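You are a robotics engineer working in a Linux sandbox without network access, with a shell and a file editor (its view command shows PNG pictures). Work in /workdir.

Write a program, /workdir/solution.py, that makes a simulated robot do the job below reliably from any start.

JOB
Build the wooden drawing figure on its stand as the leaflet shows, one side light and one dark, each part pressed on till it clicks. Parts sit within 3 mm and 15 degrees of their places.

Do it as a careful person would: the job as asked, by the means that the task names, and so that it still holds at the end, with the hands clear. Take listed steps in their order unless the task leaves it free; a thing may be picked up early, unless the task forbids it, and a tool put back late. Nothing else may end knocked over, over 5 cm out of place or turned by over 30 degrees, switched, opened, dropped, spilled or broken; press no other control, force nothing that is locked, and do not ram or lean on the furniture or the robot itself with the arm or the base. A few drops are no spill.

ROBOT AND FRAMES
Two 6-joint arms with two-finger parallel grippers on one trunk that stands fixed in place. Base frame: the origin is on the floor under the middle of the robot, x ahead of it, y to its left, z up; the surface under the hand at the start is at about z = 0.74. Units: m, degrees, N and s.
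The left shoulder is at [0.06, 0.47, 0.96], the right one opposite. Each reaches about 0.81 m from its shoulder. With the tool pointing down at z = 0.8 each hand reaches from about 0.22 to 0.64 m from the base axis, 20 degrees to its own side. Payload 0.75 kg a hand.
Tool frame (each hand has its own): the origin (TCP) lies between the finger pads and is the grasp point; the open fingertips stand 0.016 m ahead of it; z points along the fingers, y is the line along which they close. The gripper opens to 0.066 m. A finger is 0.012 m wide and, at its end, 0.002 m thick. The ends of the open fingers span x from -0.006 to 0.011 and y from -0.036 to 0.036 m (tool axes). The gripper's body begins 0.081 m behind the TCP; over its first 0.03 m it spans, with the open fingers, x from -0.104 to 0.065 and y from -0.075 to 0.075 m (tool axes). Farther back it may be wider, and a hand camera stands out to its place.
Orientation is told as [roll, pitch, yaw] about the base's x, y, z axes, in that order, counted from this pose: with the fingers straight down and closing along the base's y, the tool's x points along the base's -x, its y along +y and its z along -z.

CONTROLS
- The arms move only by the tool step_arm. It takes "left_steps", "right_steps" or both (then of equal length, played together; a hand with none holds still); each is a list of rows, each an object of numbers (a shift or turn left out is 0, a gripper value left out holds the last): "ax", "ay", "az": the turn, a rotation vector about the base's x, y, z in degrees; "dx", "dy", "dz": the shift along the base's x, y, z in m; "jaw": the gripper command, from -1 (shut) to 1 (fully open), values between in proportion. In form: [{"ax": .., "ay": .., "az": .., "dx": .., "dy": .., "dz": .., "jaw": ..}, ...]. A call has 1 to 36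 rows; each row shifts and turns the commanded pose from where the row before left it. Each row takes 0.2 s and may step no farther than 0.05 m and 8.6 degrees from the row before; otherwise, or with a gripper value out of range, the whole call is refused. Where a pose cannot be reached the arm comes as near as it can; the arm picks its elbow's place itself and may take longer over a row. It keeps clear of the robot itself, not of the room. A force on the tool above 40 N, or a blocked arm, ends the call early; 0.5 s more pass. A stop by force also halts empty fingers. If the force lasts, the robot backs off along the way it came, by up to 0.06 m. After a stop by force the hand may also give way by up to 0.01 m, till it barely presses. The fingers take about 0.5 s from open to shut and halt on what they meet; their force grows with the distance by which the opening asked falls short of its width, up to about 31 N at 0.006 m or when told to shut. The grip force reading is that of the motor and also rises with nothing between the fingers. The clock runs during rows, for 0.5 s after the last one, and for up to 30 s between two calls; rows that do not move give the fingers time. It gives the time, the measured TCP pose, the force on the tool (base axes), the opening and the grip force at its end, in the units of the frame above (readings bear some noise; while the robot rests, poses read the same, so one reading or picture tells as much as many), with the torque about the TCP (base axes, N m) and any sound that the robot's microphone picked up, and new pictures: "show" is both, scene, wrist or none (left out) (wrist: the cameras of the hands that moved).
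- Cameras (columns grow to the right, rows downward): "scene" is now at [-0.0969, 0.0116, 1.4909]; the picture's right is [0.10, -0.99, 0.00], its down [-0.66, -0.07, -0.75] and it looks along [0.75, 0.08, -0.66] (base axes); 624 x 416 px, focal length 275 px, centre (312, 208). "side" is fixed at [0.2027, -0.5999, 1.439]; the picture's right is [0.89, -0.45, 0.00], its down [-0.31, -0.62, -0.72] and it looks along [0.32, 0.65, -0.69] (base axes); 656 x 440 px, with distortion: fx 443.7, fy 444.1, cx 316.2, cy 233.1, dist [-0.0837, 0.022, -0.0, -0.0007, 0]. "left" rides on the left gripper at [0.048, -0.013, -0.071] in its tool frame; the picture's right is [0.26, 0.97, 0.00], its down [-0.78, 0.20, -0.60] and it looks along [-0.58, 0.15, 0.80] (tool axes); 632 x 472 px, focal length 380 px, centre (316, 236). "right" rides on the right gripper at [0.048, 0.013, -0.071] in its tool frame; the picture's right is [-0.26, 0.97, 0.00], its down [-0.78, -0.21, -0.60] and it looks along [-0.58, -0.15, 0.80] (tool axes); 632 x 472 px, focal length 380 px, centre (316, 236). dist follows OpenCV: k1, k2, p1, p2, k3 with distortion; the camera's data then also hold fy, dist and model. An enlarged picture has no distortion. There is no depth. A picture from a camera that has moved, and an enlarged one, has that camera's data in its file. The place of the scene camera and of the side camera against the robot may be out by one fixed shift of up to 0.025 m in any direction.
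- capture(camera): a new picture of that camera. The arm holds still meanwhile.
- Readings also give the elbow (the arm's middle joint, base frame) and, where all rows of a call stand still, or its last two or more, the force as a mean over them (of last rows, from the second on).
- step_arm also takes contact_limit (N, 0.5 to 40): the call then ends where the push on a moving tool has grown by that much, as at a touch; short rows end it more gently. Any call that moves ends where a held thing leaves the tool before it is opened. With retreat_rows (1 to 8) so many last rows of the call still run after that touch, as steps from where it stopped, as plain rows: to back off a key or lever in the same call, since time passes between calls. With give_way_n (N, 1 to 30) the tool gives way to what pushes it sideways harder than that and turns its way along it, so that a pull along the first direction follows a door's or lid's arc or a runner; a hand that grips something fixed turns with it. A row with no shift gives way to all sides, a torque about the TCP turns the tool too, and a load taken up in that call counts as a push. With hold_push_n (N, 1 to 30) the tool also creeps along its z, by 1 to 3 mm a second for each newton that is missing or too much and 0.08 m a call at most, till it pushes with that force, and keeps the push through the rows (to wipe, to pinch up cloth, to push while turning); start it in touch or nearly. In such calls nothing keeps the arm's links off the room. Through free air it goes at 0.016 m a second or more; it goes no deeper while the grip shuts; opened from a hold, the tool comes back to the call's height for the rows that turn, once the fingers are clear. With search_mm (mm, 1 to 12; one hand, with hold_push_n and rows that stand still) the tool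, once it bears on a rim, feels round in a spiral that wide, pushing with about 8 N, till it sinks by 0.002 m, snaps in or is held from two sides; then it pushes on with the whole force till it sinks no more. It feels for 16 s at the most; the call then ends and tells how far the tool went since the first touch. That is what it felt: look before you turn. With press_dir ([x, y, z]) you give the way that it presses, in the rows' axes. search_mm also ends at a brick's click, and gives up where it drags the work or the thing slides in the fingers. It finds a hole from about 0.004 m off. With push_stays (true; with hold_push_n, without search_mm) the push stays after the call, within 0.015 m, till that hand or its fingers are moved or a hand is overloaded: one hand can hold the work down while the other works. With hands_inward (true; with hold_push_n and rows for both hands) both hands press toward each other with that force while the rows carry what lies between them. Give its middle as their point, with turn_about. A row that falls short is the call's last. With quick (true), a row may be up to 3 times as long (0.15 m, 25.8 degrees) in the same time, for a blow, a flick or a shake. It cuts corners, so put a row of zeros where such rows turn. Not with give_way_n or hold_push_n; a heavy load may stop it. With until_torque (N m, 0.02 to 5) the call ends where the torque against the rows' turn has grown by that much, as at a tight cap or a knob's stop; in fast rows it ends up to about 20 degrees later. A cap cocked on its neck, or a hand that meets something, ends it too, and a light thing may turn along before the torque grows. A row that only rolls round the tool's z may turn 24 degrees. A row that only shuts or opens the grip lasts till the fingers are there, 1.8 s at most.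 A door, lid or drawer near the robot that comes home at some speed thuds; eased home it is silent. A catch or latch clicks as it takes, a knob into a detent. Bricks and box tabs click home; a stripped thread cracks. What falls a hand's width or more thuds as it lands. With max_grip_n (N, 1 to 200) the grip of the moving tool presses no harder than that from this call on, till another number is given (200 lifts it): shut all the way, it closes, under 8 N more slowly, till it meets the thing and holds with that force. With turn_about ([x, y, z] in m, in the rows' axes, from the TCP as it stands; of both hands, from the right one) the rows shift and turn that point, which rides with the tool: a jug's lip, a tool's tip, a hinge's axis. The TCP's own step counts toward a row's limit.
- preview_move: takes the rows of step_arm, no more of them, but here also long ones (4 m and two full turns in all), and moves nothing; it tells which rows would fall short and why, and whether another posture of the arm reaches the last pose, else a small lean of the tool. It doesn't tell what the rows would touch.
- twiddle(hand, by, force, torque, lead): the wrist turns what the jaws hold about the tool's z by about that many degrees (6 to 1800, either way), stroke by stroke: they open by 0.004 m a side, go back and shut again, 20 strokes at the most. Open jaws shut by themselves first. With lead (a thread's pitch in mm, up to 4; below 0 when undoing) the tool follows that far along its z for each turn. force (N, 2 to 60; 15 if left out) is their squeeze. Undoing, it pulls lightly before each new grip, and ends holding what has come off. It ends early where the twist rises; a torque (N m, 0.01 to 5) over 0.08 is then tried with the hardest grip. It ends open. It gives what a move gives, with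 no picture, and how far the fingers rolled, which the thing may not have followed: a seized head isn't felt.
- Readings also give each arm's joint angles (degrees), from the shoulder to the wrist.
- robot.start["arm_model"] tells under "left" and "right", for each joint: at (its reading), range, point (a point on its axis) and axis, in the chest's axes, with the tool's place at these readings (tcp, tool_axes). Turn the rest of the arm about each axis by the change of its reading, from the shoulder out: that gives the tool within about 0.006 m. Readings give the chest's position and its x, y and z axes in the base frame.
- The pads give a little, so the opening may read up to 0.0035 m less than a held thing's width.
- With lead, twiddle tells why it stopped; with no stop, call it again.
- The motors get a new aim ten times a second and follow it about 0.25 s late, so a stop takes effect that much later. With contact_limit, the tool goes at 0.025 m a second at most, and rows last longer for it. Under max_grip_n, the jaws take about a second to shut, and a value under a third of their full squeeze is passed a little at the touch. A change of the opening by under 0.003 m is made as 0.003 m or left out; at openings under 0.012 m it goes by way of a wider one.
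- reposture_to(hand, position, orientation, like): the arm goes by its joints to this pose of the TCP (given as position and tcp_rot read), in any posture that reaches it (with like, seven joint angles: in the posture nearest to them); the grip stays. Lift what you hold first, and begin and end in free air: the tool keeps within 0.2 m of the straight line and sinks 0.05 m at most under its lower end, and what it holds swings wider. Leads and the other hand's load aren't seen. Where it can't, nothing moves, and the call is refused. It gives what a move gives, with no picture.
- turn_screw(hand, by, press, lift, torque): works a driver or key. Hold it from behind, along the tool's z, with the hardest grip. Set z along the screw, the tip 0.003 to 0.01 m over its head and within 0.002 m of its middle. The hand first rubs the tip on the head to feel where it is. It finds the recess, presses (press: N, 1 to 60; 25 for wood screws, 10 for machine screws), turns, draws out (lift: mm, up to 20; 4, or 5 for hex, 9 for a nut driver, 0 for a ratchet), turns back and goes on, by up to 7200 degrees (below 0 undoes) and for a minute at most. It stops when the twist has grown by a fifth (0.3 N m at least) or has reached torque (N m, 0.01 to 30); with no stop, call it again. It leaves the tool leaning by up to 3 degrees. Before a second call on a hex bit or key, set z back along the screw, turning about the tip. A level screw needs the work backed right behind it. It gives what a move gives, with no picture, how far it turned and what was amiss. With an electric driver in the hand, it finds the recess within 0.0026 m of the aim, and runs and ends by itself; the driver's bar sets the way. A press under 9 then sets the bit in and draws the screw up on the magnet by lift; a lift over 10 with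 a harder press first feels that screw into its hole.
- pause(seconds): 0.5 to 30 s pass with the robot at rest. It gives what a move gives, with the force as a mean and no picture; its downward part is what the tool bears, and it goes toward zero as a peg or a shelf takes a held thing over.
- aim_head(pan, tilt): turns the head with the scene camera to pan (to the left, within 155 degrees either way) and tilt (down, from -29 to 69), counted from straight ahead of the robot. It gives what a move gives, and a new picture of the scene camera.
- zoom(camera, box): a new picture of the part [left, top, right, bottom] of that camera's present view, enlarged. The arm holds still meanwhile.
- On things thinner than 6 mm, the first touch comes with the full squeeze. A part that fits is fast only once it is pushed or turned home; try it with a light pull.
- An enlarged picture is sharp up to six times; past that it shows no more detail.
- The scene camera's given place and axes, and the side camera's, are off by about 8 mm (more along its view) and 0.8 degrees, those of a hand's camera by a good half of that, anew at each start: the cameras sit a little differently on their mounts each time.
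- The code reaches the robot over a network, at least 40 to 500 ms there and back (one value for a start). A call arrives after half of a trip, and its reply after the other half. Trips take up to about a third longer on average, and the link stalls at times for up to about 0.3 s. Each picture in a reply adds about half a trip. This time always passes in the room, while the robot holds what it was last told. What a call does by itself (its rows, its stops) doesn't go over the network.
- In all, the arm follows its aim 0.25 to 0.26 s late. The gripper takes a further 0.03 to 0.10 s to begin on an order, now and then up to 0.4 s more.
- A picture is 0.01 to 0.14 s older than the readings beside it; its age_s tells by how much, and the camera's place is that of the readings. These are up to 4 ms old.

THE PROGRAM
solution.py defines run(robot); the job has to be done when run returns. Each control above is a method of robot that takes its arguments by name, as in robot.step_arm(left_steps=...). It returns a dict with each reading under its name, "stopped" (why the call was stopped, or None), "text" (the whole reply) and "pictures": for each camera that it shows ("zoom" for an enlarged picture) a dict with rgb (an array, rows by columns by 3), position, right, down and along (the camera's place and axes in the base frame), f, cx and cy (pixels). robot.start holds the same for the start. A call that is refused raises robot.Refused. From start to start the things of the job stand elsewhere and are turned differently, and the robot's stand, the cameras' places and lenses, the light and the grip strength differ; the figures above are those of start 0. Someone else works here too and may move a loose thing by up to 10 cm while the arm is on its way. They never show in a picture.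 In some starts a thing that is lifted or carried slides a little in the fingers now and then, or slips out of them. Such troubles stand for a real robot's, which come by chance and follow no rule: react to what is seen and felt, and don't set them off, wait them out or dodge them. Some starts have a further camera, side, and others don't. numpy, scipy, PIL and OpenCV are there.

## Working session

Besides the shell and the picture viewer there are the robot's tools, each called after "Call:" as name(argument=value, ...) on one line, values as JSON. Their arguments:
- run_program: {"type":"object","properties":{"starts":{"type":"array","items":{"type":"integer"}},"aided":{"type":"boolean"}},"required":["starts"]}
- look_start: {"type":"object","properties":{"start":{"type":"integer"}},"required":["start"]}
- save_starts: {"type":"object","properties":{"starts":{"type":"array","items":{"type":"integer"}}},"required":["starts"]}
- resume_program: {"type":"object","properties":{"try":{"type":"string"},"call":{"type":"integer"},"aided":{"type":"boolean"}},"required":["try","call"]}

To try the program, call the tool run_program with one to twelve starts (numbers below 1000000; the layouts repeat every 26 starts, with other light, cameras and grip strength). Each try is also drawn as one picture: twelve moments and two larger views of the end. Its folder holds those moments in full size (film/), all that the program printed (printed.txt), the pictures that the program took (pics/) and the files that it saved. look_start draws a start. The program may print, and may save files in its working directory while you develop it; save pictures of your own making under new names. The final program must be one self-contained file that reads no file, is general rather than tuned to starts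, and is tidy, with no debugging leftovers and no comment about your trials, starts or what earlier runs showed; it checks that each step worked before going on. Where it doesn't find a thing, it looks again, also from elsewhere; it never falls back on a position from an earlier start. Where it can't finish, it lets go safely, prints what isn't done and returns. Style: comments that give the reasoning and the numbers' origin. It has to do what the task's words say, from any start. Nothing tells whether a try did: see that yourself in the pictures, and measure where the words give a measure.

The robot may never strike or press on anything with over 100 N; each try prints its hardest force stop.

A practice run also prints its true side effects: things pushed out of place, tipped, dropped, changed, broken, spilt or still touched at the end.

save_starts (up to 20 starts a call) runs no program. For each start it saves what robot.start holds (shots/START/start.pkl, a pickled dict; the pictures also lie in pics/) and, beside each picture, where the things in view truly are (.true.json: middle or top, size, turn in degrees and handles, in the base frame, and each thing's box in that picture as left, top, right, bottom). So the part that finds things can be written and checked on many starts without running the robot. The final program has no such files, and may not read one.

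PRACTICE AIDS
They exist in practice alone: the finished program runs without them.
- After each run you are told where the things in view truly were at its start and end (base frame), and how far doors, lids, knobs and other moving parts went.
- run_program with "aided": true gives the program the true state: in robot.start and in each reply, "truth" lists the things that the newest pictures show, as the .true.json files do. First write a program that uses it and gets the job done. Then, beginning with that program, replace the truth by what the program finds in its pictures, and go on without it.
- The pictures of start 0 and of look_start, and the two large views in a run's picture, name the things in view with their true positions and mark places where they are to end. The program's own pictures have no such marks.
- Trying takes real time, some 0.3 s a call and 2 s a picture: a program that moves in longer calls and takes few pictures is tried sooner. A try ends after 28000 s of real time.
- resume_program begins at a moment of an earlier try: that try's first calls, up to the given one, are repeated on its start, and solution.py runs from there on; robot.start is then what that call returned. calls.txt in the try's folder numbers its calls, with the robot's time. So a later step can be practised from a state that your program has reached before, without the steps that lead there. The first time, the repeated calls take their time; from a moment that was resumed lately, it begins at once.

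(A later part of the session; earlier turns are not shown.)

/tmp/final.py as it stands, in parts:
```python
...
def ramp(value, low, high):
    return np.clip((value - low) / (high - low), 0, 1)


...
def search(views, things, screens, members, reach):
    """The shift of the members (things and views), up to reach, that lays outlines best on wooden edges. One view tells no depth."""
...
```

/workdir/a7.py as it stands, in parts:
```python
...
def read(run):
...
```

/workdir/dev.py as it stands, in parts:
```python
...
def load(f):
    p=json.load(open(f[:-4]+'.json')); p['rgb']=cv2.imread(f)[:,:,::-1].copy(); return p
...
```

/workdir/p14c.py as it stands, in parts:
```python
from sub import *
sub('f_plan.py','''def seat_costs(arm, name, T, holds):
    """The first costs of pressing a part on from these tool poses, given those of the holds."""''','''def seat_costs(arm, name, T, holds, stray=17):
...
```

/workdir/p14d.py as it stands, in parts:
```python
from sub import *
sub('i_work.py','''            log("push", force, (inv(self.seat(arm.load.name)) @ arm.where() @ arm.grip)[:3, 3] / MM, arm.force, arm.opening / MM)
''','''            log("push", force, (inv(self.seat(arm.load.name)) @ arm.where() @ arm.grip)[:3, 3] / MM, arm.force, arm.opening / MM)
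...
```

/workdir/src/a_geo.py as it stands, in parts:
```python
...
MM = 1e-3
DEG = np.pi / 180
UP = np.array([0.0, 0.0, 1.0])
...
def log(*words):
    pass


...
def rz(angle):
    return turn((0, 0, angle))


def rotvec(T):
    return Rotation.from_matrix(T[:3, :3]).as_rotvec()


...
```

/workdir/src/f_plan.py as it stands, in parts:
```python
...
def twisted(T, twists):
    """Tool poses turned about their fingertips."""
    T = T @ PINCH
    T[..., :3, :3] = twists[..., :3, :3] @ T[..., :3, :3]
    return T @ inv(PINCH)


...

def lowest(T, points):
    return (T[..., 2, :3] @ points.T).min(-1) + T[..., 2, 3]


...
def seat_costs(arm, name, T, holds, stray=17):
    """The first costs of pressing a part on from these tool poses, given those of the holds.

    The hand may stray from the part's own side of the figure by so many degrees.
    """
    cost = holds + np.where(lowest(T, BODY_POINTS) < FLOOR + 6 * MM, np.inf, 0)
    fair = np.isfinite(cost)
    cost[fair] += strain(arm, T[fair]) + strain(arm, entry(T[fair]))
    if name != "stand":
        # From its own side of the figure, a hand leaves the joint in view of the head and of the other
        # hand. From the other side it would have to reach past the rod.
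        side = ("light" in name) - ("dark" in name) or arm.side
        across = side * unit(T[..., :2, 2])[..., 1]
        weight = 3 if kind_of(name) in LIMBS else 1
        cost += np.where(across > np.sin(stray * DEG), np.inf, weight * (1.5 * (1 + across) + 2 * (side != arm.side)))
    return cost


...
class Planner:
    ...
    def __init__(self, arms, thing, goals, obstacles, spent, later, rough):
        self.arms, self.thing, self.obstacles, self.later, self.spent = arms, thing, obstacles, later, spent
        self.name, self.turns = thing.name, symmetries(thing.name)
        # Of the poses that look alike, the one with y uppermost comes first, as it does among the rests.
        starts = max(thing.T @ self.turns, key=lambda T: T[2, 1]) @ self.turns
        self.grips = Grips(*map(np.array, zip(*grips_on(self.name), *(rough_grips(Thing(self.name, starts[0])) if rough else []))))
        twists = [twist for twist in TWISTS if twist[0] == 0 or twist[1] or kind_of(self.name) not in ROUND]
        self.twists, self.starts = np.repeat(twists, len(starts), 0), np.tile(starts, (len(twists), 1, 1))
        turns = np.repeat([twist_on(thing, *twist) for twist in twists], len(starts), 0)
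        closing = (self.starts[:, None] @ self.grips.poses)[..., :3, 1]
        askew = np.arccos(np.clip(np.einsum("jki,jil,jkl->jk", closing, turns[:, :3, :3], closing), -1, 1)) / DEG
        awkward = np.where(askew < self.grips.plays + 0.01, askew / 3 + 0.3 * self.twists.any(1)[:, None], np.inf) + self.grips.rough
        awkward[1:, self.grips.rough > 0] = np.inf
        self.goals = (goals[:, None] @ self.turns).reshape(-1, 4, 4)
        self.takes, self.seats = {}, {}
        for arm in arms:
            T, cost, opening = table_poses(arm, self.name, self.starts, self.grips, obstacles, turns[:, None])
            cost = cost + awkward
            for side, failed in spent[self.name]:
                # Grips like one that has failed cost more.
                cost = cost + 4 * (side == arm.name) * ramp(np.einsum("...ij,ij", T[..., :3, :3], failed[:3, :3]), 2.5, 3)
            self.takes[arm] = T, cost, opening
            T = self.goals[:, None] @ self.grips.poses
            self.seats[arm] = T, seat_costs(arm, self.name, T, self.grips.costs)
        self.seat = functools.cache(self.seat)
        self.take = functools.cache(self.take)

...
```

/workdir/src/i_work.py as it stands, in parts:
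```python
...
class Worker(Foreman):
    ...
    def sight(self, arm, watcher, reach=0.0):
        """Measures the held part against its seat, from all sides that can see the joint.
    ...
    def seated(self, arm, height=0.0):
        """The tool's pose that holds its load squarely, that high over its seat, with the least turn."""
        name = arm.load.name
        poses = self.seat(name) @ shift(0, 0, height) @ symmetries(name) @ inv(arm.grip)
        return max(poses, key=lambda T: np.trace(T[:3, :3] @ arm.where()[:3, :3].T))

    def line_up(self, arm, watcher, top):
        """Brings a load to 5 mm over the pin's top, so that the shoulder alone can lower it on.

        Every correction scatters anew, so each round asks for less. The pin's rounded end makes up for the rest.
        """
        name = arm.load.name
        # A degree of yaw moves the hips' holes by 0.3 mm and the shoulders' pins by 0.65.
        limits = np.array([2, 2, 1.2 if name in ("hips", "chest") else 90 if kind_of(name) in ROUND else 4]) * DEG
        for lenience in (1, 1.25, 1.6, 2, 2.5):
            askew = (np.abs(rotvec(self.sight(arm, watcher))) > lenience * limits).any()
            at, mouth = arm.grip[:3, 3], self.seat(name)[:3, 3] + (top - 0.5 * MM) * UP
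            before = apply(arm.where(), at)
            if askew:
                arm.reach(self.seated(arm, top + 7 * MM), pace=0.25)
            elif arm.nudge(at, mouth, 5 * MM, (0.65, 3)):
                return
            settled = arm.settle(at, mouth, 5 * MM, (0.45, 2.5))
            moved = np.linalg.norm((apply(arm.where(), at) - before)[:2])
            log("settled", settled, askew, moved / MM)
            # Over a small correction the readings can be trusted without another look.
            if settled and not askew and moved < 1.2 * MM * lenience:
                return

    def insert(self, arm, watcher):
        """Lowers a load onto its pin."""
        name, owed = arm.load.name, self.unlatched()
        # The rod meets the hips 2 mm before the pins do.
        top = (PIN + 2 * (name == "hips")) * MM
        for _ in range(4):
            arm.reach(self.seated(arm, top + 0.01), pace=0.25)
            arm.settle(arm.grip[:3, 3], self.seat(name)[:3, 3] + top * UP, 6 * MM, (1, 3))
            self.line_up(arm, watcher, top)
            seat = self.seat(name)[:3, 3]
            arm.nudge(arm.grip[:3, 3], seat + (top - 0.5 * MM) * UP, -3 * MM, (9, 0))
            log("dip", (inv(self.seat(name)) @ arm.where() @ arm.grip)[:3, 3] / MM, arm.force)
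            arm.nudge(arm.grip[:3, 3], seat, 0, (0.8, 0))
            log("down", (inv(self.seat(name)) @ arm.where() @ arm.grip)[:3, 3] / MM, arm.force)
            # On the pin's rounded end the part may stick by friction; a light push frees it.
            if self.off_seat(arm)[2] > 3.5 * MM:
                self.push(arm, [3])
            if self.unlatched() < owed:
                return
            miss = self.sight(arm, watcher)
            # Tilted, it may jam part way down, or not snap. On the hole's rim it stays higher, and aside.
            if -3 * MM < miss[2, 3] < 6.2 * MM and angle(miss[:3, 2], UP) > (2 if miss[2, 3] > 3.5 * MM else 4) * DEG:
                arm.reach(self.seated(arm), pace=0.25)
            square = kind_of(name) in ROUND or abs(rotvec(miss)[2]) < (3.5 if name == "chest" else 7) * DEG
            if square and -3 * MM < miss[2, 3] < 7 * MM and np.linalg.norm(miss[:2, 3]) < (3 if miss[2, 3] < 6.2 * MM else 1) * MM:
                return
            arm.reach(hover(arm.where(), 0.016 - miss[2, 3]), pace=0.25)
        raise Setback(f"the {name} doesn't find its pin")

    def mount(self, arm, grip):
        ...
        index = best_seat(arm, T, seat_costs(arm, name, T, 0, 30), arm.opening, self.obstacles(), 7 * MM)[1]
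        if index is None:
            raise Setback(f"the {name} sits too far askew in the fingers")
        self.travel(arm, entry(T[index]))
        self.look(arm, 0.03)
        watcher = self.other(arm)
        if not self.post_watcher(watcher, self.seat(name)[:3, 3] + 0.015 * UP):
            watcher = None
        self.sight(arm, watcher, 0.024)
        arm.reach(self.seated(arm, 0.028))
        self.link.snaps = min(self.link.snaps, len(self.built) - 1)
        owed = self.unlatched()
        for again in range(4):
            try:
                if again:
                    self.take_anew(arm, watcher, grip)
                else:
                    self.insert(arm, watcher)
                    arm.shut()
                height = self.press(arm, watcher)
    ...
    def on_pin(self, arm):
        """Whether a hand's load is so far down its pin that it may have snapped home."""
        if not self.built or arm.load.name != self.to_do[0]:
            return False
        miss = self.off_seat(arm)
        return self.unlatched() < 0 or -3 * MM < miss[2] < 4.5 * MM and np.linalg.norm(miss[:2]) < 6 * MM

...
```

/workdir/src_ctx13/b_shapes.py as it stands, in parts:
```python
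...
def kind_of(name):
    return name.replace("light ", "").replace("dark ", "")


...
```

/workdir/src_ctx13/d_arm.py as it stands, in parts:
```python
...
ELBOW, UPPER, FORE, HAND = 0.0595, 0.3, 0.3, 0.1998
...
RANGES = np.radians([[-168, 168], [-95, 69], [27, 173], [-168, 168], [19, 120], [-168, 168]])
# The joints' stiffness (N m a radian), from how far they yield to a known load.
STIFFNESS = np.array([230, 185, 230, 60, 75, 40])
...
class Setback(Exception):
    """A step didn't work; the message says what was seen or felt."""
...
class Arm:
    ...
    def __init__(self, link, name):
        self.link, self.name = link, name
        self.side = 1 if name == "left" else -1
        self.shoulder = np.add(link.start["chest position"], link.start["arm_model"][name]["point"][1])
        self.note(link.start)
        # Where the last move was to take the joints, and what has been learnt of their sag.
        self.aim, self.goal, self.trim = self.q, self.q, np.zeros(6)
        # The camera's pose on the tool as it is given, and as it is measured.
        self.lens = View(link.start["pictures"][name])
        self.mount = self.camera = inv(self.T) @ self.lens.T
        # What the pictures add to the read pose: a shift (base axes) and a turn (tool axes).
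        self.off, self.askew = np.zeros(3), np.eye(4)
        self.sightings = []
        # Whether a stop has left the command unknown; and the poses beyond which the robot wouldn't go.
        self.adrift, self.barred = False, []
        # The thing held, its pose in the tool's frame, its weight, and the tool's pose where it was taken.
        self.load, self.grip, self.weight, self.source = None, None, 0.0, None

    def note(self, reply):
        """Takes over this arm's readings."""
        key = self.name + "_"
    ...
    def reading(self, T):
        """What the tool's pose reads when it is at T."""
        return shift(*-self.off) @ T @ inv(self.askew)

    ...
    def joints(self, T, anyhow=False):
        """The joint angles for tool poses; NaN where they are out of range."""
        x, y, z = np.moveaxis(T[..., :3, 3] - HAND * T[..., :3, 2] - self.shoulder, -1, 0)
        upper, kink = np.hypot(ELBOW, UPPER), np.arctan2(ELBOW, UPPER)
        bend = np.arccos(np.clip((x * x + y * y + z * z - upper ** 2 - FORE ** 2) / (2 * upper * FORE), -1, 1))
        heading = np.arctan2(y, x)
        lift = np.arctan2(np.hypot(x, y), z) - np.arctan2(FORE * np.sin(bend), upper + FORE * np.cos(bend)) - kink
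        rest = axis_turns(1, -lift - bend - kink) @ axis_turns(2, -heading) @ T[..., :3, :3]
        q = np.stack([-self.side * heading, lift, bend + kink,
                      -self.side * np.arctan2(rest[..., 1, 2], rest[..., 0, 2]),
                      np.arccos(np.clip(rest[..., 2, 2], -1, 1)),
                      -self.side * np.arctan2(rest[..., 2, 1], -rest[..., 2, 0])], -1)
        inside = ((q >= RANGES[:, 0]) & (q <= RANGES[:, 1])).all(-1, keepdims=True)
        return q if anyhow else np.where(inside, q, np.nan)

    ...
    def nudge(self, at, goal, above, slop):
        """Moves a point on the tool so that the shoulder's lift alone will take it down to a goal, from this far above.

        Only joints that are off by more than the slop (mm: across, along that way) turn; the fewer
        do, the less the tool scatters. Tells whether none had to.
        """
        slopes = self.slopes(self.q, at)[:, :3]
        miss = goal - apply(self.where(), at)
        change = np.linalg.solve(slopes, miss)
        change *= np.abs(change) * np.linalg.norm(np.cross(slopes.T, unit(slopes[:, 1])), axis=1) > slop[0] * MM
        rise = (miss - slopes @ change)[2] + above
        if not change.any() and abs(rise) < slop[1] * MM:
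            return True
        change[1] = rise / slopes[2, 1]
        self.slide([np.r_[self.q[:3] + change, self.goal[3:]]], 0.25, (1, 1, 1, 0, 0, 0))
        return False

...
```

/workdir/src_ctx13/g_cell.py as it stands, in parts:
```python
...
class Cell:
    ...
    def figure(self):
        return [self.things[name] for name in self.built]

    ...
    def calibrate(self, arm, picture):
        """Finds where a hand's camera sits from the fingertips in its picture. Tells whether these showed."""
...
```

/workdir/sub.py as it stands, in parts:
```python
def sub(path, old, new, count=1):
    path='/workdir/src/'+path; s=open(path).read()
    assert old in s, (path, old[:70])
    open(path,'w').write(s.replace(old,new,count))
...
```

```bash
cd /workdir && awk '/^#865 /,/^#878 /' runs/045_start60/raw.txt | grep -E '^#|left_(position|joint|force|tcp)|heard' | cut -c1-200; cat src/g_cell.py
```

```text
#865 capture {'camera': 'left'} 
#866 zoom {'camera': 'scene', 'box': [259.8025890130216, 97.68882947868028, 363.8025890130216, 167.02216281201362]} 
#867 zoom {'camera': 'right', 'box': [138.94931335435598, 0.0, 496.56123882346407, 267.0772607933845]} 
#868 step_arm {'left_steps': ('15 rows', [0.0303, 0.0117, -0.0186], None)} 
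left_position: [0.4502, 0.0095, 1.1131]
left_tcp_rot: [7.6, -86.3, 16.4]
left_force: [-2.6, 5.1, -0.2]
left_joint angles: [69.0, 57.8, 0.0, 21.4, -86.9, 93.6, 78.8]
#869 step_arm {'left_steps': ('12 rows', [0.0012, -0.0021, -0.0092], None)} 
left_position: [0.4509, 0.0082, 1.1086]
left_tcp_rot: [-7.5, -86.3, 31.9]
left_force: [-3.4, 7.4, -0.1]
left_joint angles: [68.9, 60.5, 0.0, 16.8, -87.1, 94.1, 78.0]
#870 step_arm {'left_steps': ('12 rows', [0.0005, -0.0007, -0.0061], None)} 
left_position: [0.4525, 0.0063, 1.097]
left_tcp_rot: [-40.0, -85.2, 64.1]
left_force: [2.7, -10.2, 2.9]
left_joint angles: [68.9, 58.7, 0.0, 22.7, -86.8, 93.4, 84.6]
#871 step_arm {'left_steps': ('17 rows', [-0.0001, 0.0, 0.0041], None)} 
left_position: [0.4535, 0.0056, 1.0929]
left_tcp_rot: [20.8, -85.5, 3.5]
left_force: [1.8, -6.4, -1.2]
left_joint angles: [68.8, 61.0, 0.0, 18.6, -86.4, 93.9, 78.2]
heard: snap
#872 step_arm {'left_steps': ('10 rows', [-0.0029, -0.0018, 0.0012], None)} 
left_position: [0.4538, 0.0057, 1.0929]
left_tcp_rot: [-12.8, -86.3, 37.1]
left_force: [5.8, -16.6, 0.3]
left_joint angles: [68.8, 60.1, 0.0, 20.8, -86.8, 93.6, 81.8]
#873 step_arm {'left_steps': ('14 rows', [0.0004, -0.0007, -0.0016], None)} 
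left_position: [0.4539, 0.0059, 1.0929]
left_tcp_rot: [1.4, -86.6, 22.8]
left_force: [7.4, -15.8, -0.1]
left_joint angles: [68.8, 59.6, 0.0, 22.0, -87.1, 93.5, 81.6]
#874 step_arm {'left_steps': ('13 rows', [0.0001, 0.0, -0.0005], None)} 
left_position: [0.4541, 0.0053, 1.0926]
left_tcp_rot: [27.7, -86.6, -3.6]
left_force: [3.7, -7.5, -2.3]
left_joint angles: [68.8, 59.8, 0.0, 21.8, -87.4, 93.4, 80.1]
#875 step_arm {'left_steps': ('11 rows', [0.0, -0.0003, -0.0013], None)} 
left_position: [0.4536, 0.0062, 1.0926]
left_tcp_rot: [26.6, -86.2, -2.2]
left_force: [3.8, -8.5, -0.4]
left_joint angles: [68.8, 60.0, 0.0, 21.2, -87.1, 93.7, 79.6]
#876 step_arm {'left_steps': ('12 rows', [-0.0001, 0.0001, 0.0011], None)} 
left_position: [0.4536, 0.0066, 1.0927]
left_tcp_rot: [12.9, -86.1, 11.4]
left_force: [5.1, -12.7, -0.3]
left_joint angles: [68.8, 59.2, 0.0, 22.5, -86.7, 93.5, 81.0]
#877 capture {'camera': 'left'} 
#878 zoom {'camera': 'scene', 'box': [258.86838875445125, 98.70578461283665, 362.86838875445125, 168.03911794617]} 
# ---------------------------------------------------------------------------
# Seeing and moving among the things
# ---------------------------------------------------------------------------

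class Cell:
    """The robot and what it knows of the table.

    Things are kept in one frame, that of the scene camera's survey. Each hand picture tells anew where
    that hand is in it, so that the arms' own errors drop out.
    """

    def __init__(self, robot):
        self.link = Link(robot)
        self.arms = [Arm(self.link, "left"), Arm(self.link, "right")]
        # The things by name, and the names of those that are in their places, the stand first.
        self.things, self.built = {}, []
        self.board, self.clutter, self.hints = None, np.zeros((0, 3)), np.zeros((0, 3))
        self.scene, self.scene_fix = None, np.eye(4)
        # By name: the grips tried on a thing where it lies, and how often it was put down. Names of
        # the parts that will stay in reach beside the figure, and of those that the last survey missed.
        self.spent, self.moved = collections.defaultdict(list), collections.Counter()
        self.in_reach, self.lost = set(), set()
        # Finds that didn't bear a closer look, and names of parts that were seen to be home but not heard to snap.
        self.decoys, self.unheard = [], []

    @property
    def figure(self):
        return [self.things[name] for name in self.built]

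    @property
    def loose(self):
        return [thing for thing in self.things.values() if thing not in self.figure]

    @property
    def to_do(self):
        return [name for name in ORDER if name not in self.built]

    @property
    def missing(self):
        return [name for name in SHAPES if name not in [*self.things, *(arm.load.name for arm in self.arms if arm.load)]]

    def forget(self, name):
        self.decoys.append(self.things.pop(name))

    def figure_slack(self, shifts, turns):
        """The stand slides on the board under a push of some 5 N, with all that is on it."""
        return Slack(self.figure, self.things["stand"].T, (shifts, shifts, 0.3), (0.1, 0.1, turns))

    def obstacles(self, *but):
        """What stands on the table. An arm that is left out has the other arm in its way, too."""
        others = [other.cloud() for other in self.arms if other not in but and any(arm in but for arm in self.arms)]
        return Obstacles(self.board, [thing for thing in self.things.values() if thing not in but],
                         np.vstack([self.clutter, *others]))

    def other(self, arm):
        return self.arms[arm is self.arms[0]]

    def home(self, arm):
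        """A pose that leaves the whole table in the scene camera's view and the other arm free."""
        return shift(*arm.shoulder + (0.22, 0.04 * arm.side, 0.1)) @ ry(np.pi)

    def travel(self, arm, T):
        """Takes a hand to T through free air, after the other one has gone home."""
        self.park(self.other(arm))
        self.go(arm, T)

    def park(self, arm):
        if gap(arm.where(), self.home(arm))[0] > 0.05:
            self.go(arm, self.home(arm))

    def go(self, arm, T):
        obstacles, goal = self.obstacles(arm), arm.joints(T, anyhow=True)
        route = obstacles.route(arm, goal, 0.025) or obstacles.route(arm, goal, 0.01)
        if route is None:
            raise Setback(f"the {arm.name} arm has no clear way")
        path, before = [], arm.q
        for q in route:
            arm.recall(q)
            q = arm.joints(arm.reading(arm.tool(q)), anyhow=True)
            # A row at rest keeps the trailing arm from cutting the corner.
            path += [q + arm.lag(q, np.sign(q - before))] * 2
            before = q
        # Under the stand's weight, fast joints rub so hard that it reads as a blow.
        arm.drive(path, 0.45 if arm.weight else 1)

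    def calibrate(self, arm, picture):
        """Finds where a hand's camera sits from the fingertips in its picture. Tells whether these showed."""
        view = View(picture)
        view.T = arm.mount.copy()
        tips = Thing("fingertips", np.eye(4), fingers(round(arm.opening, 4), 4))
        fit([view], [tips], [Slack([view], view.T, (3, 3, 5), 0.3)], (9, 7, 5, 4, 3, 2, 1, 0.7))
        log("calibrated", arm.name, tips.score, (view.T[:3, 3] - arm.mount[:3, 3]) / MM)
        if tips.score > 0.35:
            arm.camera = view.T
        return tips.score > 0.35

    def scene_view(self, box):
        view = View(self.link("zoom", camera="scene", box=[float(edge) for edge in box])["pictures"]["zoom"])
        view.T = self.scene_fix @ view.T
        return view

    def scene_zoom(self, point, times=6):
        """An enlarged scene picture around a point."""
        size = self.scene.size / times
        corner = np.clip(self.scene.project(apply(inv(self.scene_fix), point))[0] - size / 2, 0, self.scene.size - size)
        return self.scene_view([*corner, *corner + size])

    def scene_tiles(self):
        """Enlarged scene pictures that cover the table, at about 1.5 pixels a millimetre."""
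        size, views = self.scene.size / 5.2, []
        x, y = np.meshgrid(*(np.linspace(low, high, 30) for low, high in AREA + [[0.02, -0.02], [0.04, -0.04]]))
        pixels = self.scene.project(np.column_stack([x.ravel(), y.ravel(), np.full(x.size, FLOOR)]))[0]

        def corners(values, span, limit):
            low, high = max(values.min(), 0), min(values.max(), limit)
            return np.clip(np.linspace(low, high - span, int(np.ceil((high - low) / span / 0.97))), 0, limit - span)

        for top in corners(pixels[:, 1], size[1], self.scene.size[1]):
            band = pixels[(pixels[:, 1] >= top) & (pixels[:, 1] <= top + size[1])]
            views += [self.scene_view([left, top, left + size[0], top + size[1]])
                      for left in corners(band[:, 0], size[0], self.scene.size[0])]
        return views

    def begin(self):
        """Measures the cameras, finds board and parts, and brings the survey's frame onto the arms'."""
        firsts = [(arm, arm.T, self.link.start["pictures"][arm.name]) for arm in self.arms]
        for arm, T, picture in firsts:
            self.calibrate(arm, picture)
            arm.anchor(arm.joints(self.home(arm)))
        for pan, tilt in ((0, 50), (15, 45), (-15, 55)):
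            self.scene = View(self.link("aim_head", pan=pan, tilt=tilt)["pictures"]["scene"])
            views = self.scene_tiles()
            if board := TopView(views).find_board():
                self.board, board.things = board, self.things
                break
        else:
            raise Setback("the kit's board is not in sight")
        before = views[0].T
        level(views, self.board)
        self.scene_fix = views[0].T @ inv(before)
        self.survey(views)
        offsets = []
        for arm, T, picture in firsts:
            view, hand, shown = self.look(arm, 0.06, picture)
            if len(shown) > 2:
                offsets.append(arm.off * (1, 1, 0))
                if self.missing:
                    self.take_stock(TopView([view], [hand]))
            arm.note_pose(arm.tool(arm.aim))
        if offsets:
            back = shift(*-np.mean(offsets, axis=0))
            for thing in [self.board, *self.things.values()]:
                thing.T = back @ thing.T
            self.clutter, self.scene_fix = apply(back, self.clutter), back @ self.scene_fix
            for arm in self.arms:
                arm.off, arm.sightings = apply(back, arm.off), []
        if self.missing:
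            self.seek(self.missing)

    def take_stock(self, top):
        """Checks the loose things against a view from above, and seeks all others in what is left over."""
        sure = self.figure
        shows = top.seen & (sum((top.cover(thing) for thing in sure), np.zeros(top.seen.shape)) == 0)
        unseen, doubtful = [], []
        for thing in [thing for thing in self.things.values() if thing not in sure]:
            mask, T = top.cover(thing) > 0, thing.T
            if shows[mask].sum() <= 0.75 * mask.sum():
                unseen.append(thing)
            elif top.judge(thing, self.board, [other for other in self.things.values() if other is not thing], (3, 2, 1.5, 1)) > CONVINCING:
                sure = sure + [thing]
            else:
                thing.T = T
                doubtful.append(thing)
        held = [arm.load for arm in self.arms if arm.load]
        sought = [name for name in SHAPES if name not in [thing.name for thing in sure + held]]
        found = top.find(sought, self.board, sure + unseen, self.decoys)
        for thing in unseen:
            # A thing that is believed to lie out of view only gives way to a clear find.
            if thing.name in found and found[thing.name].merit < max(CONVINCING, thing.merit - 0.1):
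                del found[thing.name]
        for thing in doubtful:
            if top.likeness(thing) < 0.3 or any(np.linalg.norm(other.centre - thing.centre) < 0.012 for other in found.values()):
                del self.things[thing.name]
        self.things.update(found)
        for view in top.views:
            self.check_shoulders(view, top.screens)
        log("stock", "doubtful", [t.name for t in doubtful], *[f"{n}:{t.merit:.2f}" for n, t in found.items()], "MISSING", self.missing)

    def check_shoulders(self, view, screens):
        chest = self.things.get("chest")
        if chest in self.loose and chest.score > 0.45:
            tell_shoulders(view, chest, [*screens, *(thing for thing in self.things.values() if thing is not chest)])

    def follow_figure(self):
        """Finds the figure in a scene picture if it has been pushed. Gives that picture's view."""
        start, tried = [thing.T for thing in self.figure], []
        at = self.figure[0].centre
        view = self.scene_zoom((at + self.figure[-1].centre) / 2, 3)
        screens = self.loose + [Thing("body", arm.where(), HAND_BODY + fingers(round(arm.opening, 2))) for arm in self.arms]
        for yaw in (None, 0, 15, -15, 35, -35):
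            if yaw is not None:
                slack = self.figure_slack(10, 10)
                slack.move(np.r_[0, 0, 0, 0, 0, yaw * DEG])
                pixel = view.project(at + search([view], self.figure, [], self.figure, 0.11))[0]
                slack.move(np.r_[(view.on_plane(pixel, at[2]) - at) @ slack.hinge[:3, :3], 0, 0, 0])
            fit([view], self.figure, [self.figure_slack(5, 8), Slack([view], shift(*at), 0.3, 0.3)], (6, 4, 3, 2, 1.5, 1), screens)
            tried.append((mean_score(self.figure), [thing.T for thing in self.figure]))
            log("figure", view, self.figure, screens, yaw, tried[-1][0], self.figure[0].T[:3, 3] / MM, rotvec(self.figure[0].T) / DEG)
            for thing, T in zip(self.figure, start):
                thing.T = T
            if tried[-1][0] > 0.55:
                break
        score, poses = max(tried, key=lambda entry: entry[0])
        # Small differences are left to the closer looks.
        if score > 0.45 and np.any(np.greater(gap(poses[0], start[0]), (4 * MM, 4 * DEG))):
            for thing, T in zip(self.figure, poses):
                thing.T = T
        return view

    def check_figure(self):
        """Forgets parts that have come off the figure."""
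        view = self.follow_figure()
        fit([view], self.figure, [Slack([view], shift(*self.figure[0].centre), 4, 0.5)], (4, 3, 2, 1.5, 1), self.loose)
        log("check", view, self.figure, self.loose)
        for thing in self.figure[:0:-1] * int(mean_score(self.figure) > 0.4):
            if thing.seen > 25 and thing.score < 0.2 and not any(thing.name in bearers_of(name) for name in self.built):
                self.built.remove(thing.name)
                del self.things[thing.name]
        self.link.snaps = min(self.link.snaps, len(self.built) - 1)

    def survey(self, views=None):
        """Takes stock with the scene camera. Notes where missing parts may be: unexplained wood, or behind the figure."""
        if not views:
            for arm in self.arms:
                self.park(arm)
        top = TopView(views or self.scene_tiles())
        if len(self.built) > 1:
            self.check_figure()
        else:
            # A bare stand is sought anew, as its outline alone doesn't tell its turn.
            self.built.clear()
            self.things.pop("stand", None)
        self.take_stock(top)
        self.lost = set(self.missing)
        self.clutter = top.clutter(self.board, self.things.values())
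        left = top.wood > 0.5
        for thing in self.loose:
            left &= cv2.dilate(top.cover(thing), np.ones((7, 7))) == 0
        self.hints = top.grid[left & (self.board.inside(top.grid) > -0.1)][::20]

    def seek(self, names):
        """Looks for things from close above, all over the table, the likeliest spots first."""
        spots = np.array([(x, y, FLOOR) for x in (0.34, 0.57) for y in (-0.38, -0.19, 0, 0.19, 0.38)])
        spots[:, :2] += RANDOM.uniform(-0.03, 0.03, (len(spots), 2))
        last = {decoy.name: decoy.centre for decoy in self.decoys if decoy.name in names}
        spots, self.hints = np.vstack([*last.values(), spots]), np.vstack([self.hints, *list(last.values()) * 50])
        while len(spots) and set(names) & set(self.missing):
            near = np.linalg.norm(spots[:, None] - self.hints, axis=2) < 0.13
            best = near.sum(1).argmax()
            self.look_down(spots[best])
            spots, self.hints = np.delete(spots, best, 0), self.hints[~near[best]]

    def look_down(self, spot):
        """Takes stock from close above a spot."""
        arm = self.arms[int(spot[1] < 0)]
        ways = np.array([(x, y, z) for x in (-0.14, -0.07, 0) for y in (-0.08, 0, 0.08) for z in (0.24, 0.3)])
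        T = self.obstacles().vantage(arm, spot, ways, 15 * np.linalg.norm(ways[:, :2], axis=1))
        if T is not None:
            self.park(self.other(arm))
            view, hand, _ = self.look_from(arm, T, 0.03)
            self.take_stock(TopView([view], [hand]))

    def seek_on_base(self, name):
        """Looks at the stand's base from either side, low enough for a part on it to show its shaded flanks."""
        for arm in self.arms:
            ways = 0.2 * unit([(x, arm.side * y, z) for x in (-1, -0.4) for y in (0.4, 1) for z in (0.7, 1)])
            T = self.obstacles().vantage(arm, self.things["stand"].T[:3, 3] + 0.02 * UP, ways, 10 * ways[:, 2])
            if T is not None and name not in self.things:
                self.park(self.other(arm))
                view, hand, _ = self.look_from(arm, T, 0.03)
                if thing := find_on_base(view, name, self.board, [hand, *self.things.values()], self.decoys):
                    self.things[name] = thing

    def look_from(self, arm, T, reach):
        """Takes an empty hand to T and looks. Wide open, its fingers hide least."""
        if arm.opening < STROKE - 3 * MM:
            arm.jaws(STROKE)
        self.go(arm, T)
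        return self.look(arm, reach)

    def hand_view(self, arm, picture=None):
        """A picture from a hand, and that hand as a thing, both where the hand is believed to be."""
        view = View(picture or self.link("capture", camera=arm.name)["pictures"][arm.name])
        arm.note_pose(view.T @ inv(arm.mount))
        hand = Thing("hand", arm.where(), fingers(round(arm.opening, 3)))
        view.T = hand.T @ arm.camera
        return view, hand

    def look(self, arm, reach, picture=None):
        """Finds a hand's place, and that of the things near it, from its picture.

        The hand may be off by about reach. Gives the picture's view, the hand, and the things that showed.
        """
        view, hand = self.hand_view(arm, picture)
        screens = [hand] + ([Thing(arm.load.name, hand.T @ arm.grip)] if arm.load else [])
        rig = [view, *screens]
        things = [thing for thing in self.things.values() if view.holds(view.project(thing.centre)[0], -20)
                  and 0.03 < view.project(thing.centre)[1] < view.T[2, 3] - TABLE + 0.25]
        before = {thing: thing.T for thing in things + self.figure}
        slack = Slack(rig, hand.T, max(2, reach / MM / 3), 2.5 if reach else 1)
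        if reach:
            slack.move(np.r_[search([view], things, [], rig, reach) @ hand.T[:3, :3], 0, 0, 0])
            fit([view], things + [self.board], [slack], (10, 8, 6, 5, 4, 3), screens)
        # Board, figure and parts share out what they disagree.
        free = [lying_slack(thing, 2.5, 5) for thing in things if thing not in self.figure]
        free.append(Slack([self.board], self.board.T, (1.5, 1.5, 0.01), (0.001, 0.001, 0.2)))
        if self.figure:
            free.append(self.figure_slack(1.5, 1))
        fit([view], things + [self.board], [slack] + free, (4, 3, 2, 1.5, 1) if reach else (3, 2, 1.5, 1), screens)
        for thing in things:
            if (len(facets(thing)) > 1 and thing.seen > 20 and view.project(thing.centre)[1] < 0.22
                    and np.linalg.norm(lean(thing)) < 18 * DEG):
                tell_facet(view, thing, [*screens, *(other for other in things if other is not thing)])
        shown = [thing for thing in things if thing.score > 0.45]
        kept = shown + (self.figure if set(self.figure) & set(shown) else [])
        for thing, T in before.items():
            if thing not in kept:
                thing.T = T
            elif thing not in self.figure:
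                self.board.bear(thing, view.T[:3, 3])
        if shown:
            arm.seen_at(hand.T)
        if reach:
            self.check_shoulders(view, screens)
        log("look", arm.name, view, things + [self.board], screens, arm.off / MM, rotvec(arm.askew) / DEG)
        return view, hand, shown
```

```bash
cd /workdir && cat > t45.py <<'EOF'
import re,sys,glob,collections
import numpy as np
rows=[]
for d in sorted(sum([glob.glob(f'runs/{r}_start*') for r in sys.argv[1:]],[])):
    try: raw=open(d+'/raw.txt').read()
    except: continue
    calls={}
    for m in re.finditer(r'^#(\d+) (.*?)(?=^#\d+ |\Z)',raw,re.S|re.M):
        t=m.group(2); a=re.search(r"'(left|right)_steps'",t)
        if a:
            j=re.search(a.group(1)+r'_joint angles: \[(.*?)\]',t)
            if j: calls[int(m.group(1))]=(a.group(1),[float(x) for x in j.group(1).split(',')])
    first=None;ns=0;site=None
    for l in open(d+'/log.txt'):
        w=l.split(); n=int(w[0][1:])
        if w[3]=='sight':
            ns+=1
            if first is None: first=n
            site=re.search(r'site \[(.*?)\]',l).group(1)
        if w[3]=='STEP': first=None;ns=0
        if w[3]=='BUILT':
            name=re.match(r'([a-z ]+) -?\d',' '.join(w[4:])).group(1)
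            if first is None: continue
            qs=[calls[c] for c in range(first,n-3) if c in calls]
            arm=collections.Counter(a for a,_ in qs).most_common(1)[0][0]
            q3=[q[3] for a,q in qs if a==arm]
            rows.append((np.median(q3),min(q3),d[5:],name,arm,ns,n-first,site))
rows.sort()
for r in rows[:32]: print(*r)
q=np.array([r[0] for r in rows]); n=np.array([r[6] for r in rows])
for lo,hi in ((0,30),(30,35),(35,40),(40,45),(45,55),(55,70),(70,180)):
    m=(q>=lo)&(q<hi); print(lo,hi,m.sum(),np.round(np.percentile(n[m],[50,90]),0) if m.any() else '')
EOF
python3 t45.py 040 041 042 043 044 045
```

```text
21.4 16.8 045_start60 light hand left 7 84 468.3 -15.7 751.8
35.7 32.8 040_start15 chest right 4 26 473.1 65.9 751.9
36.6 28.0 045_start60 chest left 5 41 466.5 -26.1 751.6
42.6 40.7 042_start56 chest right 4 31 463.3 76.2 751.4
45.1 44.6 045_start70 light upper arm right 4 26 420.5 21.8 751.8
45.4 42.2 042_start53 chest right 6 54 456.6 12.6 751.3
47.4 45.9 040_start15 dark foot right 3 25 472.6 65.4 751.0
49.349999999999994 46.8 040_start19 chest right 4 31 469.4 30.6 751.8
51.3 48.0 041_start19 chest right 5 35 468.7 30.5 752.0
52.3 50.8 045_start80 dark upper arm left 3 24 430.9 10.4 751.7
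53.55 50.4 040_start14 light hand left 3 24 428.1 1.9 751.5
53.9 53.0 045_start69 dark foot right 5 40 469.0 32.2 750.3
54.05 51.1 042_start53 light foot right 6 37 458.3 11.7 749.7
54.8 51.2 042_start61 light hand left 5 41 466.4 -35.6 751.6
55.650000000000006 54.2 041_start19 hips right 4 29 469.1 30.9 751.8
56.8 55.3 045_start69 chest right 3 23 468.0 31.7 751.4
57.3 56.8 045_start68 dark foot right 3 22 467.4 24.5 750.1
57.7 55.5 045_start60 head left 4 27 466.7 -26.2 751.5
58.2 55.7 040_start19 light hand left 4 27 470.1 30.4 752.1
58.6 58.2 040_start19 hips right 4 24 469.4 30.8 751.7
59.4 59.1 040_start11 chest right 3 21 431.5 -5.5 751.2
59.6 58.1 042_start53 light hand left 4 25 455.5 11.7 751.5
60.6 57.1 045_start68 dark hand right 5 28 465.3 25.3 751.5
61.1 60.7 045_start59 light shin left 5 31 460.9 -97.9 750.1
61.4 59.0 045_start59 head left 4 26 461.5 -98.0 751.7
61.9 59.4 042_start61 light upper arm left 4 31 466.4 -34.8 751.4
62.75 61.0 042_start55 chest right 4 29 431.5 -12.3 751.8
64.45 62.9 042_start61 head left 4 23 467.8 -34.7 751.2
64.5 63.6 045_start68 chest right 3 29 466.1 25.0 751.2
65.15 64.8 045_start80 light thigh left 3 20 430.4 10.5 751.2
65.6 63.7 045_start59 light upper arm left 4 27 460.6 -97.9 751.9
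65.9 62.8 045_start60 light foot right 6 60 466.7 -23.8 750.4
0 30 1 [84. 84.]
30 35 0 
35 40 2 [34. 40.]
40 45 1 [31. 31.]
45 55 10 [33. 42.]
55 70 35 [27. 36.]
70 180 197 [25. 35.]
```

```bash
cd /workdir && cp -r src src_ctx14 && grep -n "def ramp" -A4 src/a_geo.py && grep -n '"chest"' src/b_shapes.py && cat > /tmp/p1.py <<'EOF'
import sys; sys.path.insert(0,'/workdir')
from sub import *
sub('d_arm.py', '''# The joints' stiffness''', '''# The elbow is never sent straighter than this; here a millimetre of reach already takes 2 degrees of it.
STRAIGHT = 22 * DEG
# The joints' stiffness''')
sub('d_arm.py', '''        bend = np.arccos(np.clip((x * x + y * y + z * z - upper ** 2 - FORE ** 2) / (2 * upper * FORE), -1, 1))
''', '''        bend = np.arccos(np.clip((x * x + y * y + z * z - upper ** 2 - FORE ** 2) / (2 * upper * FORE), -1, np.cos(STRAIGHT - kink)))
''')
sub('d_arm.py', '''        rise = (miss - slopes @ change)[2] + above
''', '''        change[2] = max(change[2], STRAIGHT - self.q[2])
        rise = (miss - slopes @ change)[2] + above
''')
sub('d_arm.py', '''        self.load, self.grip, self.weight, self.source = None, None, 0.0, None
''', '''        self.load, self.grip, self.weight, self.source = None, None, 0.0, None
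        # By name, how often this arm has tried to press a part on.
        self.tries = collections.Counter()
''')
sub('f_plan.py', '''def lowest(T, points):''', '''def stretch(arm, T, easy=55):
    """How nearly the elbow is straight at these tool poses: 0 up to an easy angle, 1 where it goes no farther."""
    return ramp(arm.joints(T, anyhow=True)[..., 2], easy * DEG, STRAIGHT + DEG)


def lowest(T, points):''')
sub('f_plan.py', '''    if name != "stand":
        # From its own side''', '''    if name != "stand":
        # A stretched arm can't be placed finely. A hand may roll by 12 degrees in the fingers, which the arm has to make up for.
        rolls = (-12, 12) if kind_of(name) == "hand" else (0,)
        cost[fair] += 14 * np.max([stretch(arm, twisted(T[fair], rz(roll * DEG))) for roll in rolls], axis=0) ** 2
        # From its own side''')
sub('f_plan.py', '''            self.seats[arm] = T, seat_costs(arm, self.name, T, self.grips.costs)
''', '''            self.seats[arm] = T, seat_costs(arm, self.name, T, self.grips.costs + 4 * min(arm.tries[self.name], 3))
''')
sub('i_work.py', '''        name = arm.load.name
        # Close looks shift''', '''        name = arm.load.name
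        arm.tries[name] += 1
        # Close looks shift''')
sub('i_work.py', '''        self.sight(arm, watcher, 0.024)
''', '''        self.sight(arm, watcher, 0.024)
        if stretch(arm, arm.reading(self.seated(arm))) == 1:
            raise Setback(f"the {arm.name} arm doesn't reach the {name}'s seat")
''')
sub('i_work.py', '''            askew = (np.abs(rotvec(self.sight(arm, watcher))) > lenience * limits).any()
''', '''            askew = (np.abs(rotvec(self.sight(arm, watcher))) > lenience * limits).any()
            if self.on_pin(arm):
                return
''')
sub('i_work.py', '''            arm.nudge(arm.grip[:3, 3], seat + (top - 0.5 * MM) * UP, -3 * MM, (9, 0))
''', '''            # A part that has slipped onto its pin meanwhile may have snapped, and would lift the figure.
            if not self.on_pin(arm):
                arm.nudge(arm.grip[:3, 3], seat + (top - 0.5 * MM) * UP, -3 * MM, (9, 0))
''')
sub('g_cell.py', '''        for arm, T, picture in firsts:
            self.calibrate(arm, picture)''', '''        for arm, picture in firsts.items():
            self.calibrate(arm, picture)''')
sub('g_cell.py', '''        firsts = [(arm, arm.T, self.link.start["pictures"][arm.name]) for arm in self.arms]
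''', '''        firsts = {arm: self.link.start["pictures"][arm.name] for arm in self.arms}
''')
sub('g_cell.py', '''        for arm, T, picture in firsts:
            view, hand, shown''', '''        for arm, picture in firsts.items():
            view, hand, shown''')
EOF
python3 /tmp/p1.py; sed -n 1,75p src/b_shapes.py
```

```text
# ---------------------------------------------------------------------------
# Shapes
# ---------------------------------------------------------------------------
# Sizes are in mm, measured from the outlines in close-up pictures. A part's frame has its origin
# at the mouth of its hole and z up along the figure; x runs from the light side to the dark one,
# and the toes point along -y. Turned pieces are given as (height, radius).

PROFILES = {
    "pin": [(0, 2.0), (6.6, 2.0), (8, 1.0)],
    "shin ball": [(0, 5.8), (2, 6.9), (4.5, 7.1), (6.8, 6.75), (9.5, 5.2)],
    "shin": [(9.7, 5.9), (10.6, 6.2), (29, 8.0), (41.4, 8.9), (51.4, 8.3), (56, 6.4)],
    "thigh ball": [(0, 6.6), (2.3, 8), (5.5, 8.4), (8.1, 7.9), (11.2, 6.1)],
    "thigh": [(10.9, 6.3), (11.9, 7.9), (32.2, 10.1), (46, 11.1), (57, 10.5), (62, 8.2)],
    "upper arm ball": [(0, 6.5), (2.6, 8), (5.5, 8.3), (8, 7.9), (10.7, 6.4)],
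    "upper arm": [(11, 6.9), (12, 9.1), (44.5, 7.2), (48, 5.8)],
    "forearm ball": [(0, 5.4), (2, 6.5), (4.2, 6.8), (6.5, 6.4), (8.7, 5.1)],
    "forearm": [(8.8, 5.3), (9.8, 6.5), (33, 5.65), (36, 4.4)],
    "hand ball": [(0, 5.4), (2, 6.5), (4.2, 6.8), (6.5, 6.4), (9.6, 5), (12.8, 3.9)],
    "hand": [(10, 6.5), (16, 9.1), (24, 9.45), (31.9, 7.5), (36, 3.4)],
    "hips": [(0, 29.2), (3.2, 31), (11.9, 31), (24, 27), (32.3, 19.7)],
    "chest ball": [(0, 10), (4, 12.3), (7.8, 13), (12.5, 12.3), (16, 9.7)],
    "chest": [(15, 17.3), (18.2, 21), (41, 26.7), (55, 28.6), (61.6, 26.1), (64, 13)],
    "shoulder": [(42.5, 3.6), (45, 7.7), (47.2, 9.5), (52.8, 11.2), (58, 10.4), (59.5, 8)],
    "head ball": [(0, 5.8), (2.2, 7.1), (4.9, 7.6), (7.4, 7.3), (10, 5.7)],
    "head": [(8.6, 6.1), (15.2, 10.1), (19, 12.3), (28, 14.55), (35.7, 14), (42.6, 10.3), (46, 4)],
    "stand": [(0, 55), (14.7, 55), (18, 51.7)],
    "rod": [(18, 2.5), (160, 2.5), (162, 1.6)],
}
# Depth over width of the pieces that are oval.
OVAL = {"hand": 0.51, "hips": 0.54, "chest": 0.57}
# Corners (half width, y, height) of a foot and of its print on the stand.
FOOT = [(5.1, 11.8, 0), (7.7, 6.6, 0), (8.4, -17.6, 0), (5.7, -28.4, 0), (0.6, -31.3, 0),
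        (5.6, 12, 0.9), (8.4, 6.7, 1), (9.05, -18, 1), (6.2, -29, 1), (0.7, -32, 1),
        (5.6, 12, 14), (8.4, 6.7, 13.9), (9.05, -18, 11.8), (6.2, -29, 9.6), (0.7, -32, 9.1),
        (4.35, 9.7, 16), (6.7, 5.4, 16), (7.1, -17.5, 14.1), (3.75, -29.2, 11.7)]
PRINT = [(6.5, 13, 18.1), (9.5, 6.3, 18.1), (10.3, -18.2, 18.1), (7.3, -30, 18.1), (0.4, -33.5, 18.1)]
LEGS, SHOULDERS, PIN = 19.0, 37.5, 8.0
# The board that the kit lies on: its size, and its parking pins as (across, along) from its middle.
BOARD = (250, 600, 9)
BOARD_PINS = ([(9, s * v) for s in (-1, 1) for v in (110, 185, 255)]
              + [(-70, s * v) for s in (-1, 1) for v in (185, 255)] + [(86, -135), (86, 221)])
TABLE = 0.74
FLOOR = TABLE + BOARD[2] * MM


class Piece:
    """A convex piece: its corners, its faces' planes, and what it looks like."""

    def __init__(self, corners, stuff):
        self.points, self.stuff = np.asarray(corners, float) * MM, stuff
        planes = ConvexHull(self.points, qhull_options="QJ").equations
        self.planes = planes[np.unique(planes.round(3), axis=0, return_index=True)[1]]

    def outside(self, points):
        """How far points lie outside, at least (below 0: inside)."""
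        return (points @ self.planes[:, :3].T + self.planes[:, 3]).max(-1)


def turned(name, stuff, x=0.0, z=0.0):
    height, radius = np.array(PROFILES[name], float).T[..., None]
    around = np.linspace(0, 2 * np.pi, int(np.clip(radius.max() * 4, 12, 56)) // 4 * 4, endpoint=False)
    rings = [x + radius * np.cos(around), radius * OVAL.get(name, 1) * np.sin(around), z + height + 0 * around]
    return Piece(np.stack(rings, -1).reshape(-1, 3), stuff)


def mirrored(corners, stuff, x=0.0):
    return Piece(np.vstack([corners, np.multiply(corners, (-1, 1, 1))]) + (x, 0, 0), stuff)


def box(xs, ys, zs, stuff="black"):
    return Piece(list(itertools.product(xs, ys, zs)), stuff)


def kind_of(name):
    return name.replace("light ", "").replace("dark ", "")
python3.13: can't open file '/tmp/p1.py': [Errno 2] No such file or directory
```

```bash
cd /workdir && ls -d src_ctx14; grep -n "def ramp" -A4 src/*.py; sed -n 75,160p src/b_shapes.py; cat sub.py
```

```text
src_ctx14
src/c_vision.py:5:def ramp(value, low, high):
src/c_vision.py-6-    return np.clip((value - low) / (high - low), 0, 1)
src/c_vision.py-7-
src/c_vision.py-8-
src/c_vision.py-9-def woodness(rgb):
    return name.replace("light ", "").replace("dark ", "")


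def height_of(name):
    """Where a part's pin begins (mm)."""
    return 16 if "foot" in name else PROFILES[kind_of(name)][-1][0]


def pieces_of(name):
    kind, wood, top = kind_of(name), "dark" if "dark" in name else "light", height_of(name)
    if kind == "stand":
        return [turned("stand", wood), turned("rod", "metal"),
                mirrored(PRINT, "cream", -LEGS), turned("pin", "metal", -LEGS, top),
                mirrored(PRINT, "dark", LEGS), turned("pin", "metal", LEGS, top)]
    out = [mirrored(FOOT, wood)] if kind == "foot" else [turned(k, wood) for k in (kind, kind + " ball") if k in PROFILES]
    if kind not in ("hand", "head"):
        out.append(turned("pin", "metal", 0, top))
    if kind == "chest":
        for x, stuff in ((-SHOULDERS, "light"), (SHOULDERS, "dark")):
            out += [turned("shoulder", stuff, x), turned("pin", "metal", x, height_of("shoulder"))]
    return out


class Thing:
    """Rigid pieces with a pose."""

    def __init__(self, name, T, pieces=None):
        self.name, self.T = name, T
        self.pieces = pieces or SHAPES[name]
        self.points = np.vstack([piece.points for piece in self.pieces])
        solid = np.vstack([piece.points for piece in self.pieces if piece.stuff != "metal"])
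        self.middle = (solid.min(0) + solid.max(0)) / 2
        # The share of its outline that fits, out of how many points; its merit as a find; and, for the
        # chest, how much paler its light shoulder has looked than its dark one.
        self.score, self.seen, self.merit, self.contrast = 0.0, 0, 0.0, 0.0

    @property
    def centre(self):
        return apply(self.T, self.middle)


def both(*kinds):
    return [shade + kind for kind in kinds for shade in ("light ", "dark ")]


# The leaflet's order.
ORDER = ["stand"] + both("foot", "shin", "thigh") + ["hips", "chest", "head"] + both("upper arm", "forearm", "hand")
SHAPES = {name: pieces_of(name) for name in ORDER}


# What each kind is pressed onto.
BEARERS = {"foot": "stand", "shin": "foot", "thigh": "shin", "hips": "thigh", "chest": "hips", "head": "chest",
           "upper arm": "chest", "forearm": "upper arm", "hand": "forearm"}


def bearers_of(name):
    other = "dark" if "light" in name else "light" if "dark" in name else "neither"
    return [below for below in ORDER if kind_of(below) == BEARERS.get(kind_of(name)) and other not in below]


def seat_of(name):
    """A part's place in the stand's frame."""
    if name == "stand":
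        return np.eye(4)
    kind, below = kind_of(name), bearers_of(name)[0]
    x = (SHOULDERS if "arm" in kind or kind == "hand" else LEGS) * (("dark" in name) - ("light" in name))
    return shift(x * MM, 0, seat_of(below)[2, 3] + height_of("shoulder" if kind == "upper arm" else below) * MM)


# A finger's edges, as (z, half width, distance beyond half the opening). Its middle lies at x = 2.4.
FINGER = [(16, 4.6, 0.1), (16, 5.7, 0.9), (-14, 14.5, 2.7), (-14, 11.6, 14.7), (-60, 30, 7), (-60, 28, 36)]
PADS = 2.4
# The rest of a hand, from its outline (x, z) and half width: rail, camera, bracket opposite the camera, wrist.
HAND_BODY = [Piece([(x, side * half, z) for x, z in outline for side in (-1, 1)], "black") for outline, half in (
    ([(-38, -81), (30, -81), (30, -112), (-38, -112)], 75),
    ([(65, -83), (57, -70), (40, -79), (25, -88), (48, -93)], 24),
    ([(-106, -92), (-117, -116), (-74, -141), (-36, -138), (-36, -110)], 25),
    ([(-36, -112), (36, -112), (36, -235), (-36, -235)], 36))]


@functools.cache
def fingers(opening, edges=6):
    return [Piece([(PADS + s * half, side * (opening / MM / 2 + y), z) for z, half, y in FINGER[:edges] for s in (-1, 1)],
                  "black") for side in (-1, 1)]


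def sub(path, old, new, count=1):
    path='/workdir/src/'+path; s=open(path).read()
    assert old in s, (path, old[:70])
    open(path,'w').write(s.replace(old,new,count))
def between(path, a, b, new):
    path='/workdir/src/'+path; s=open(path).read()
    i=s.index(a); j=s.index(b,i) if b else len(s)
    open(path,'w').write(s[:i]+new+s[j:])
```

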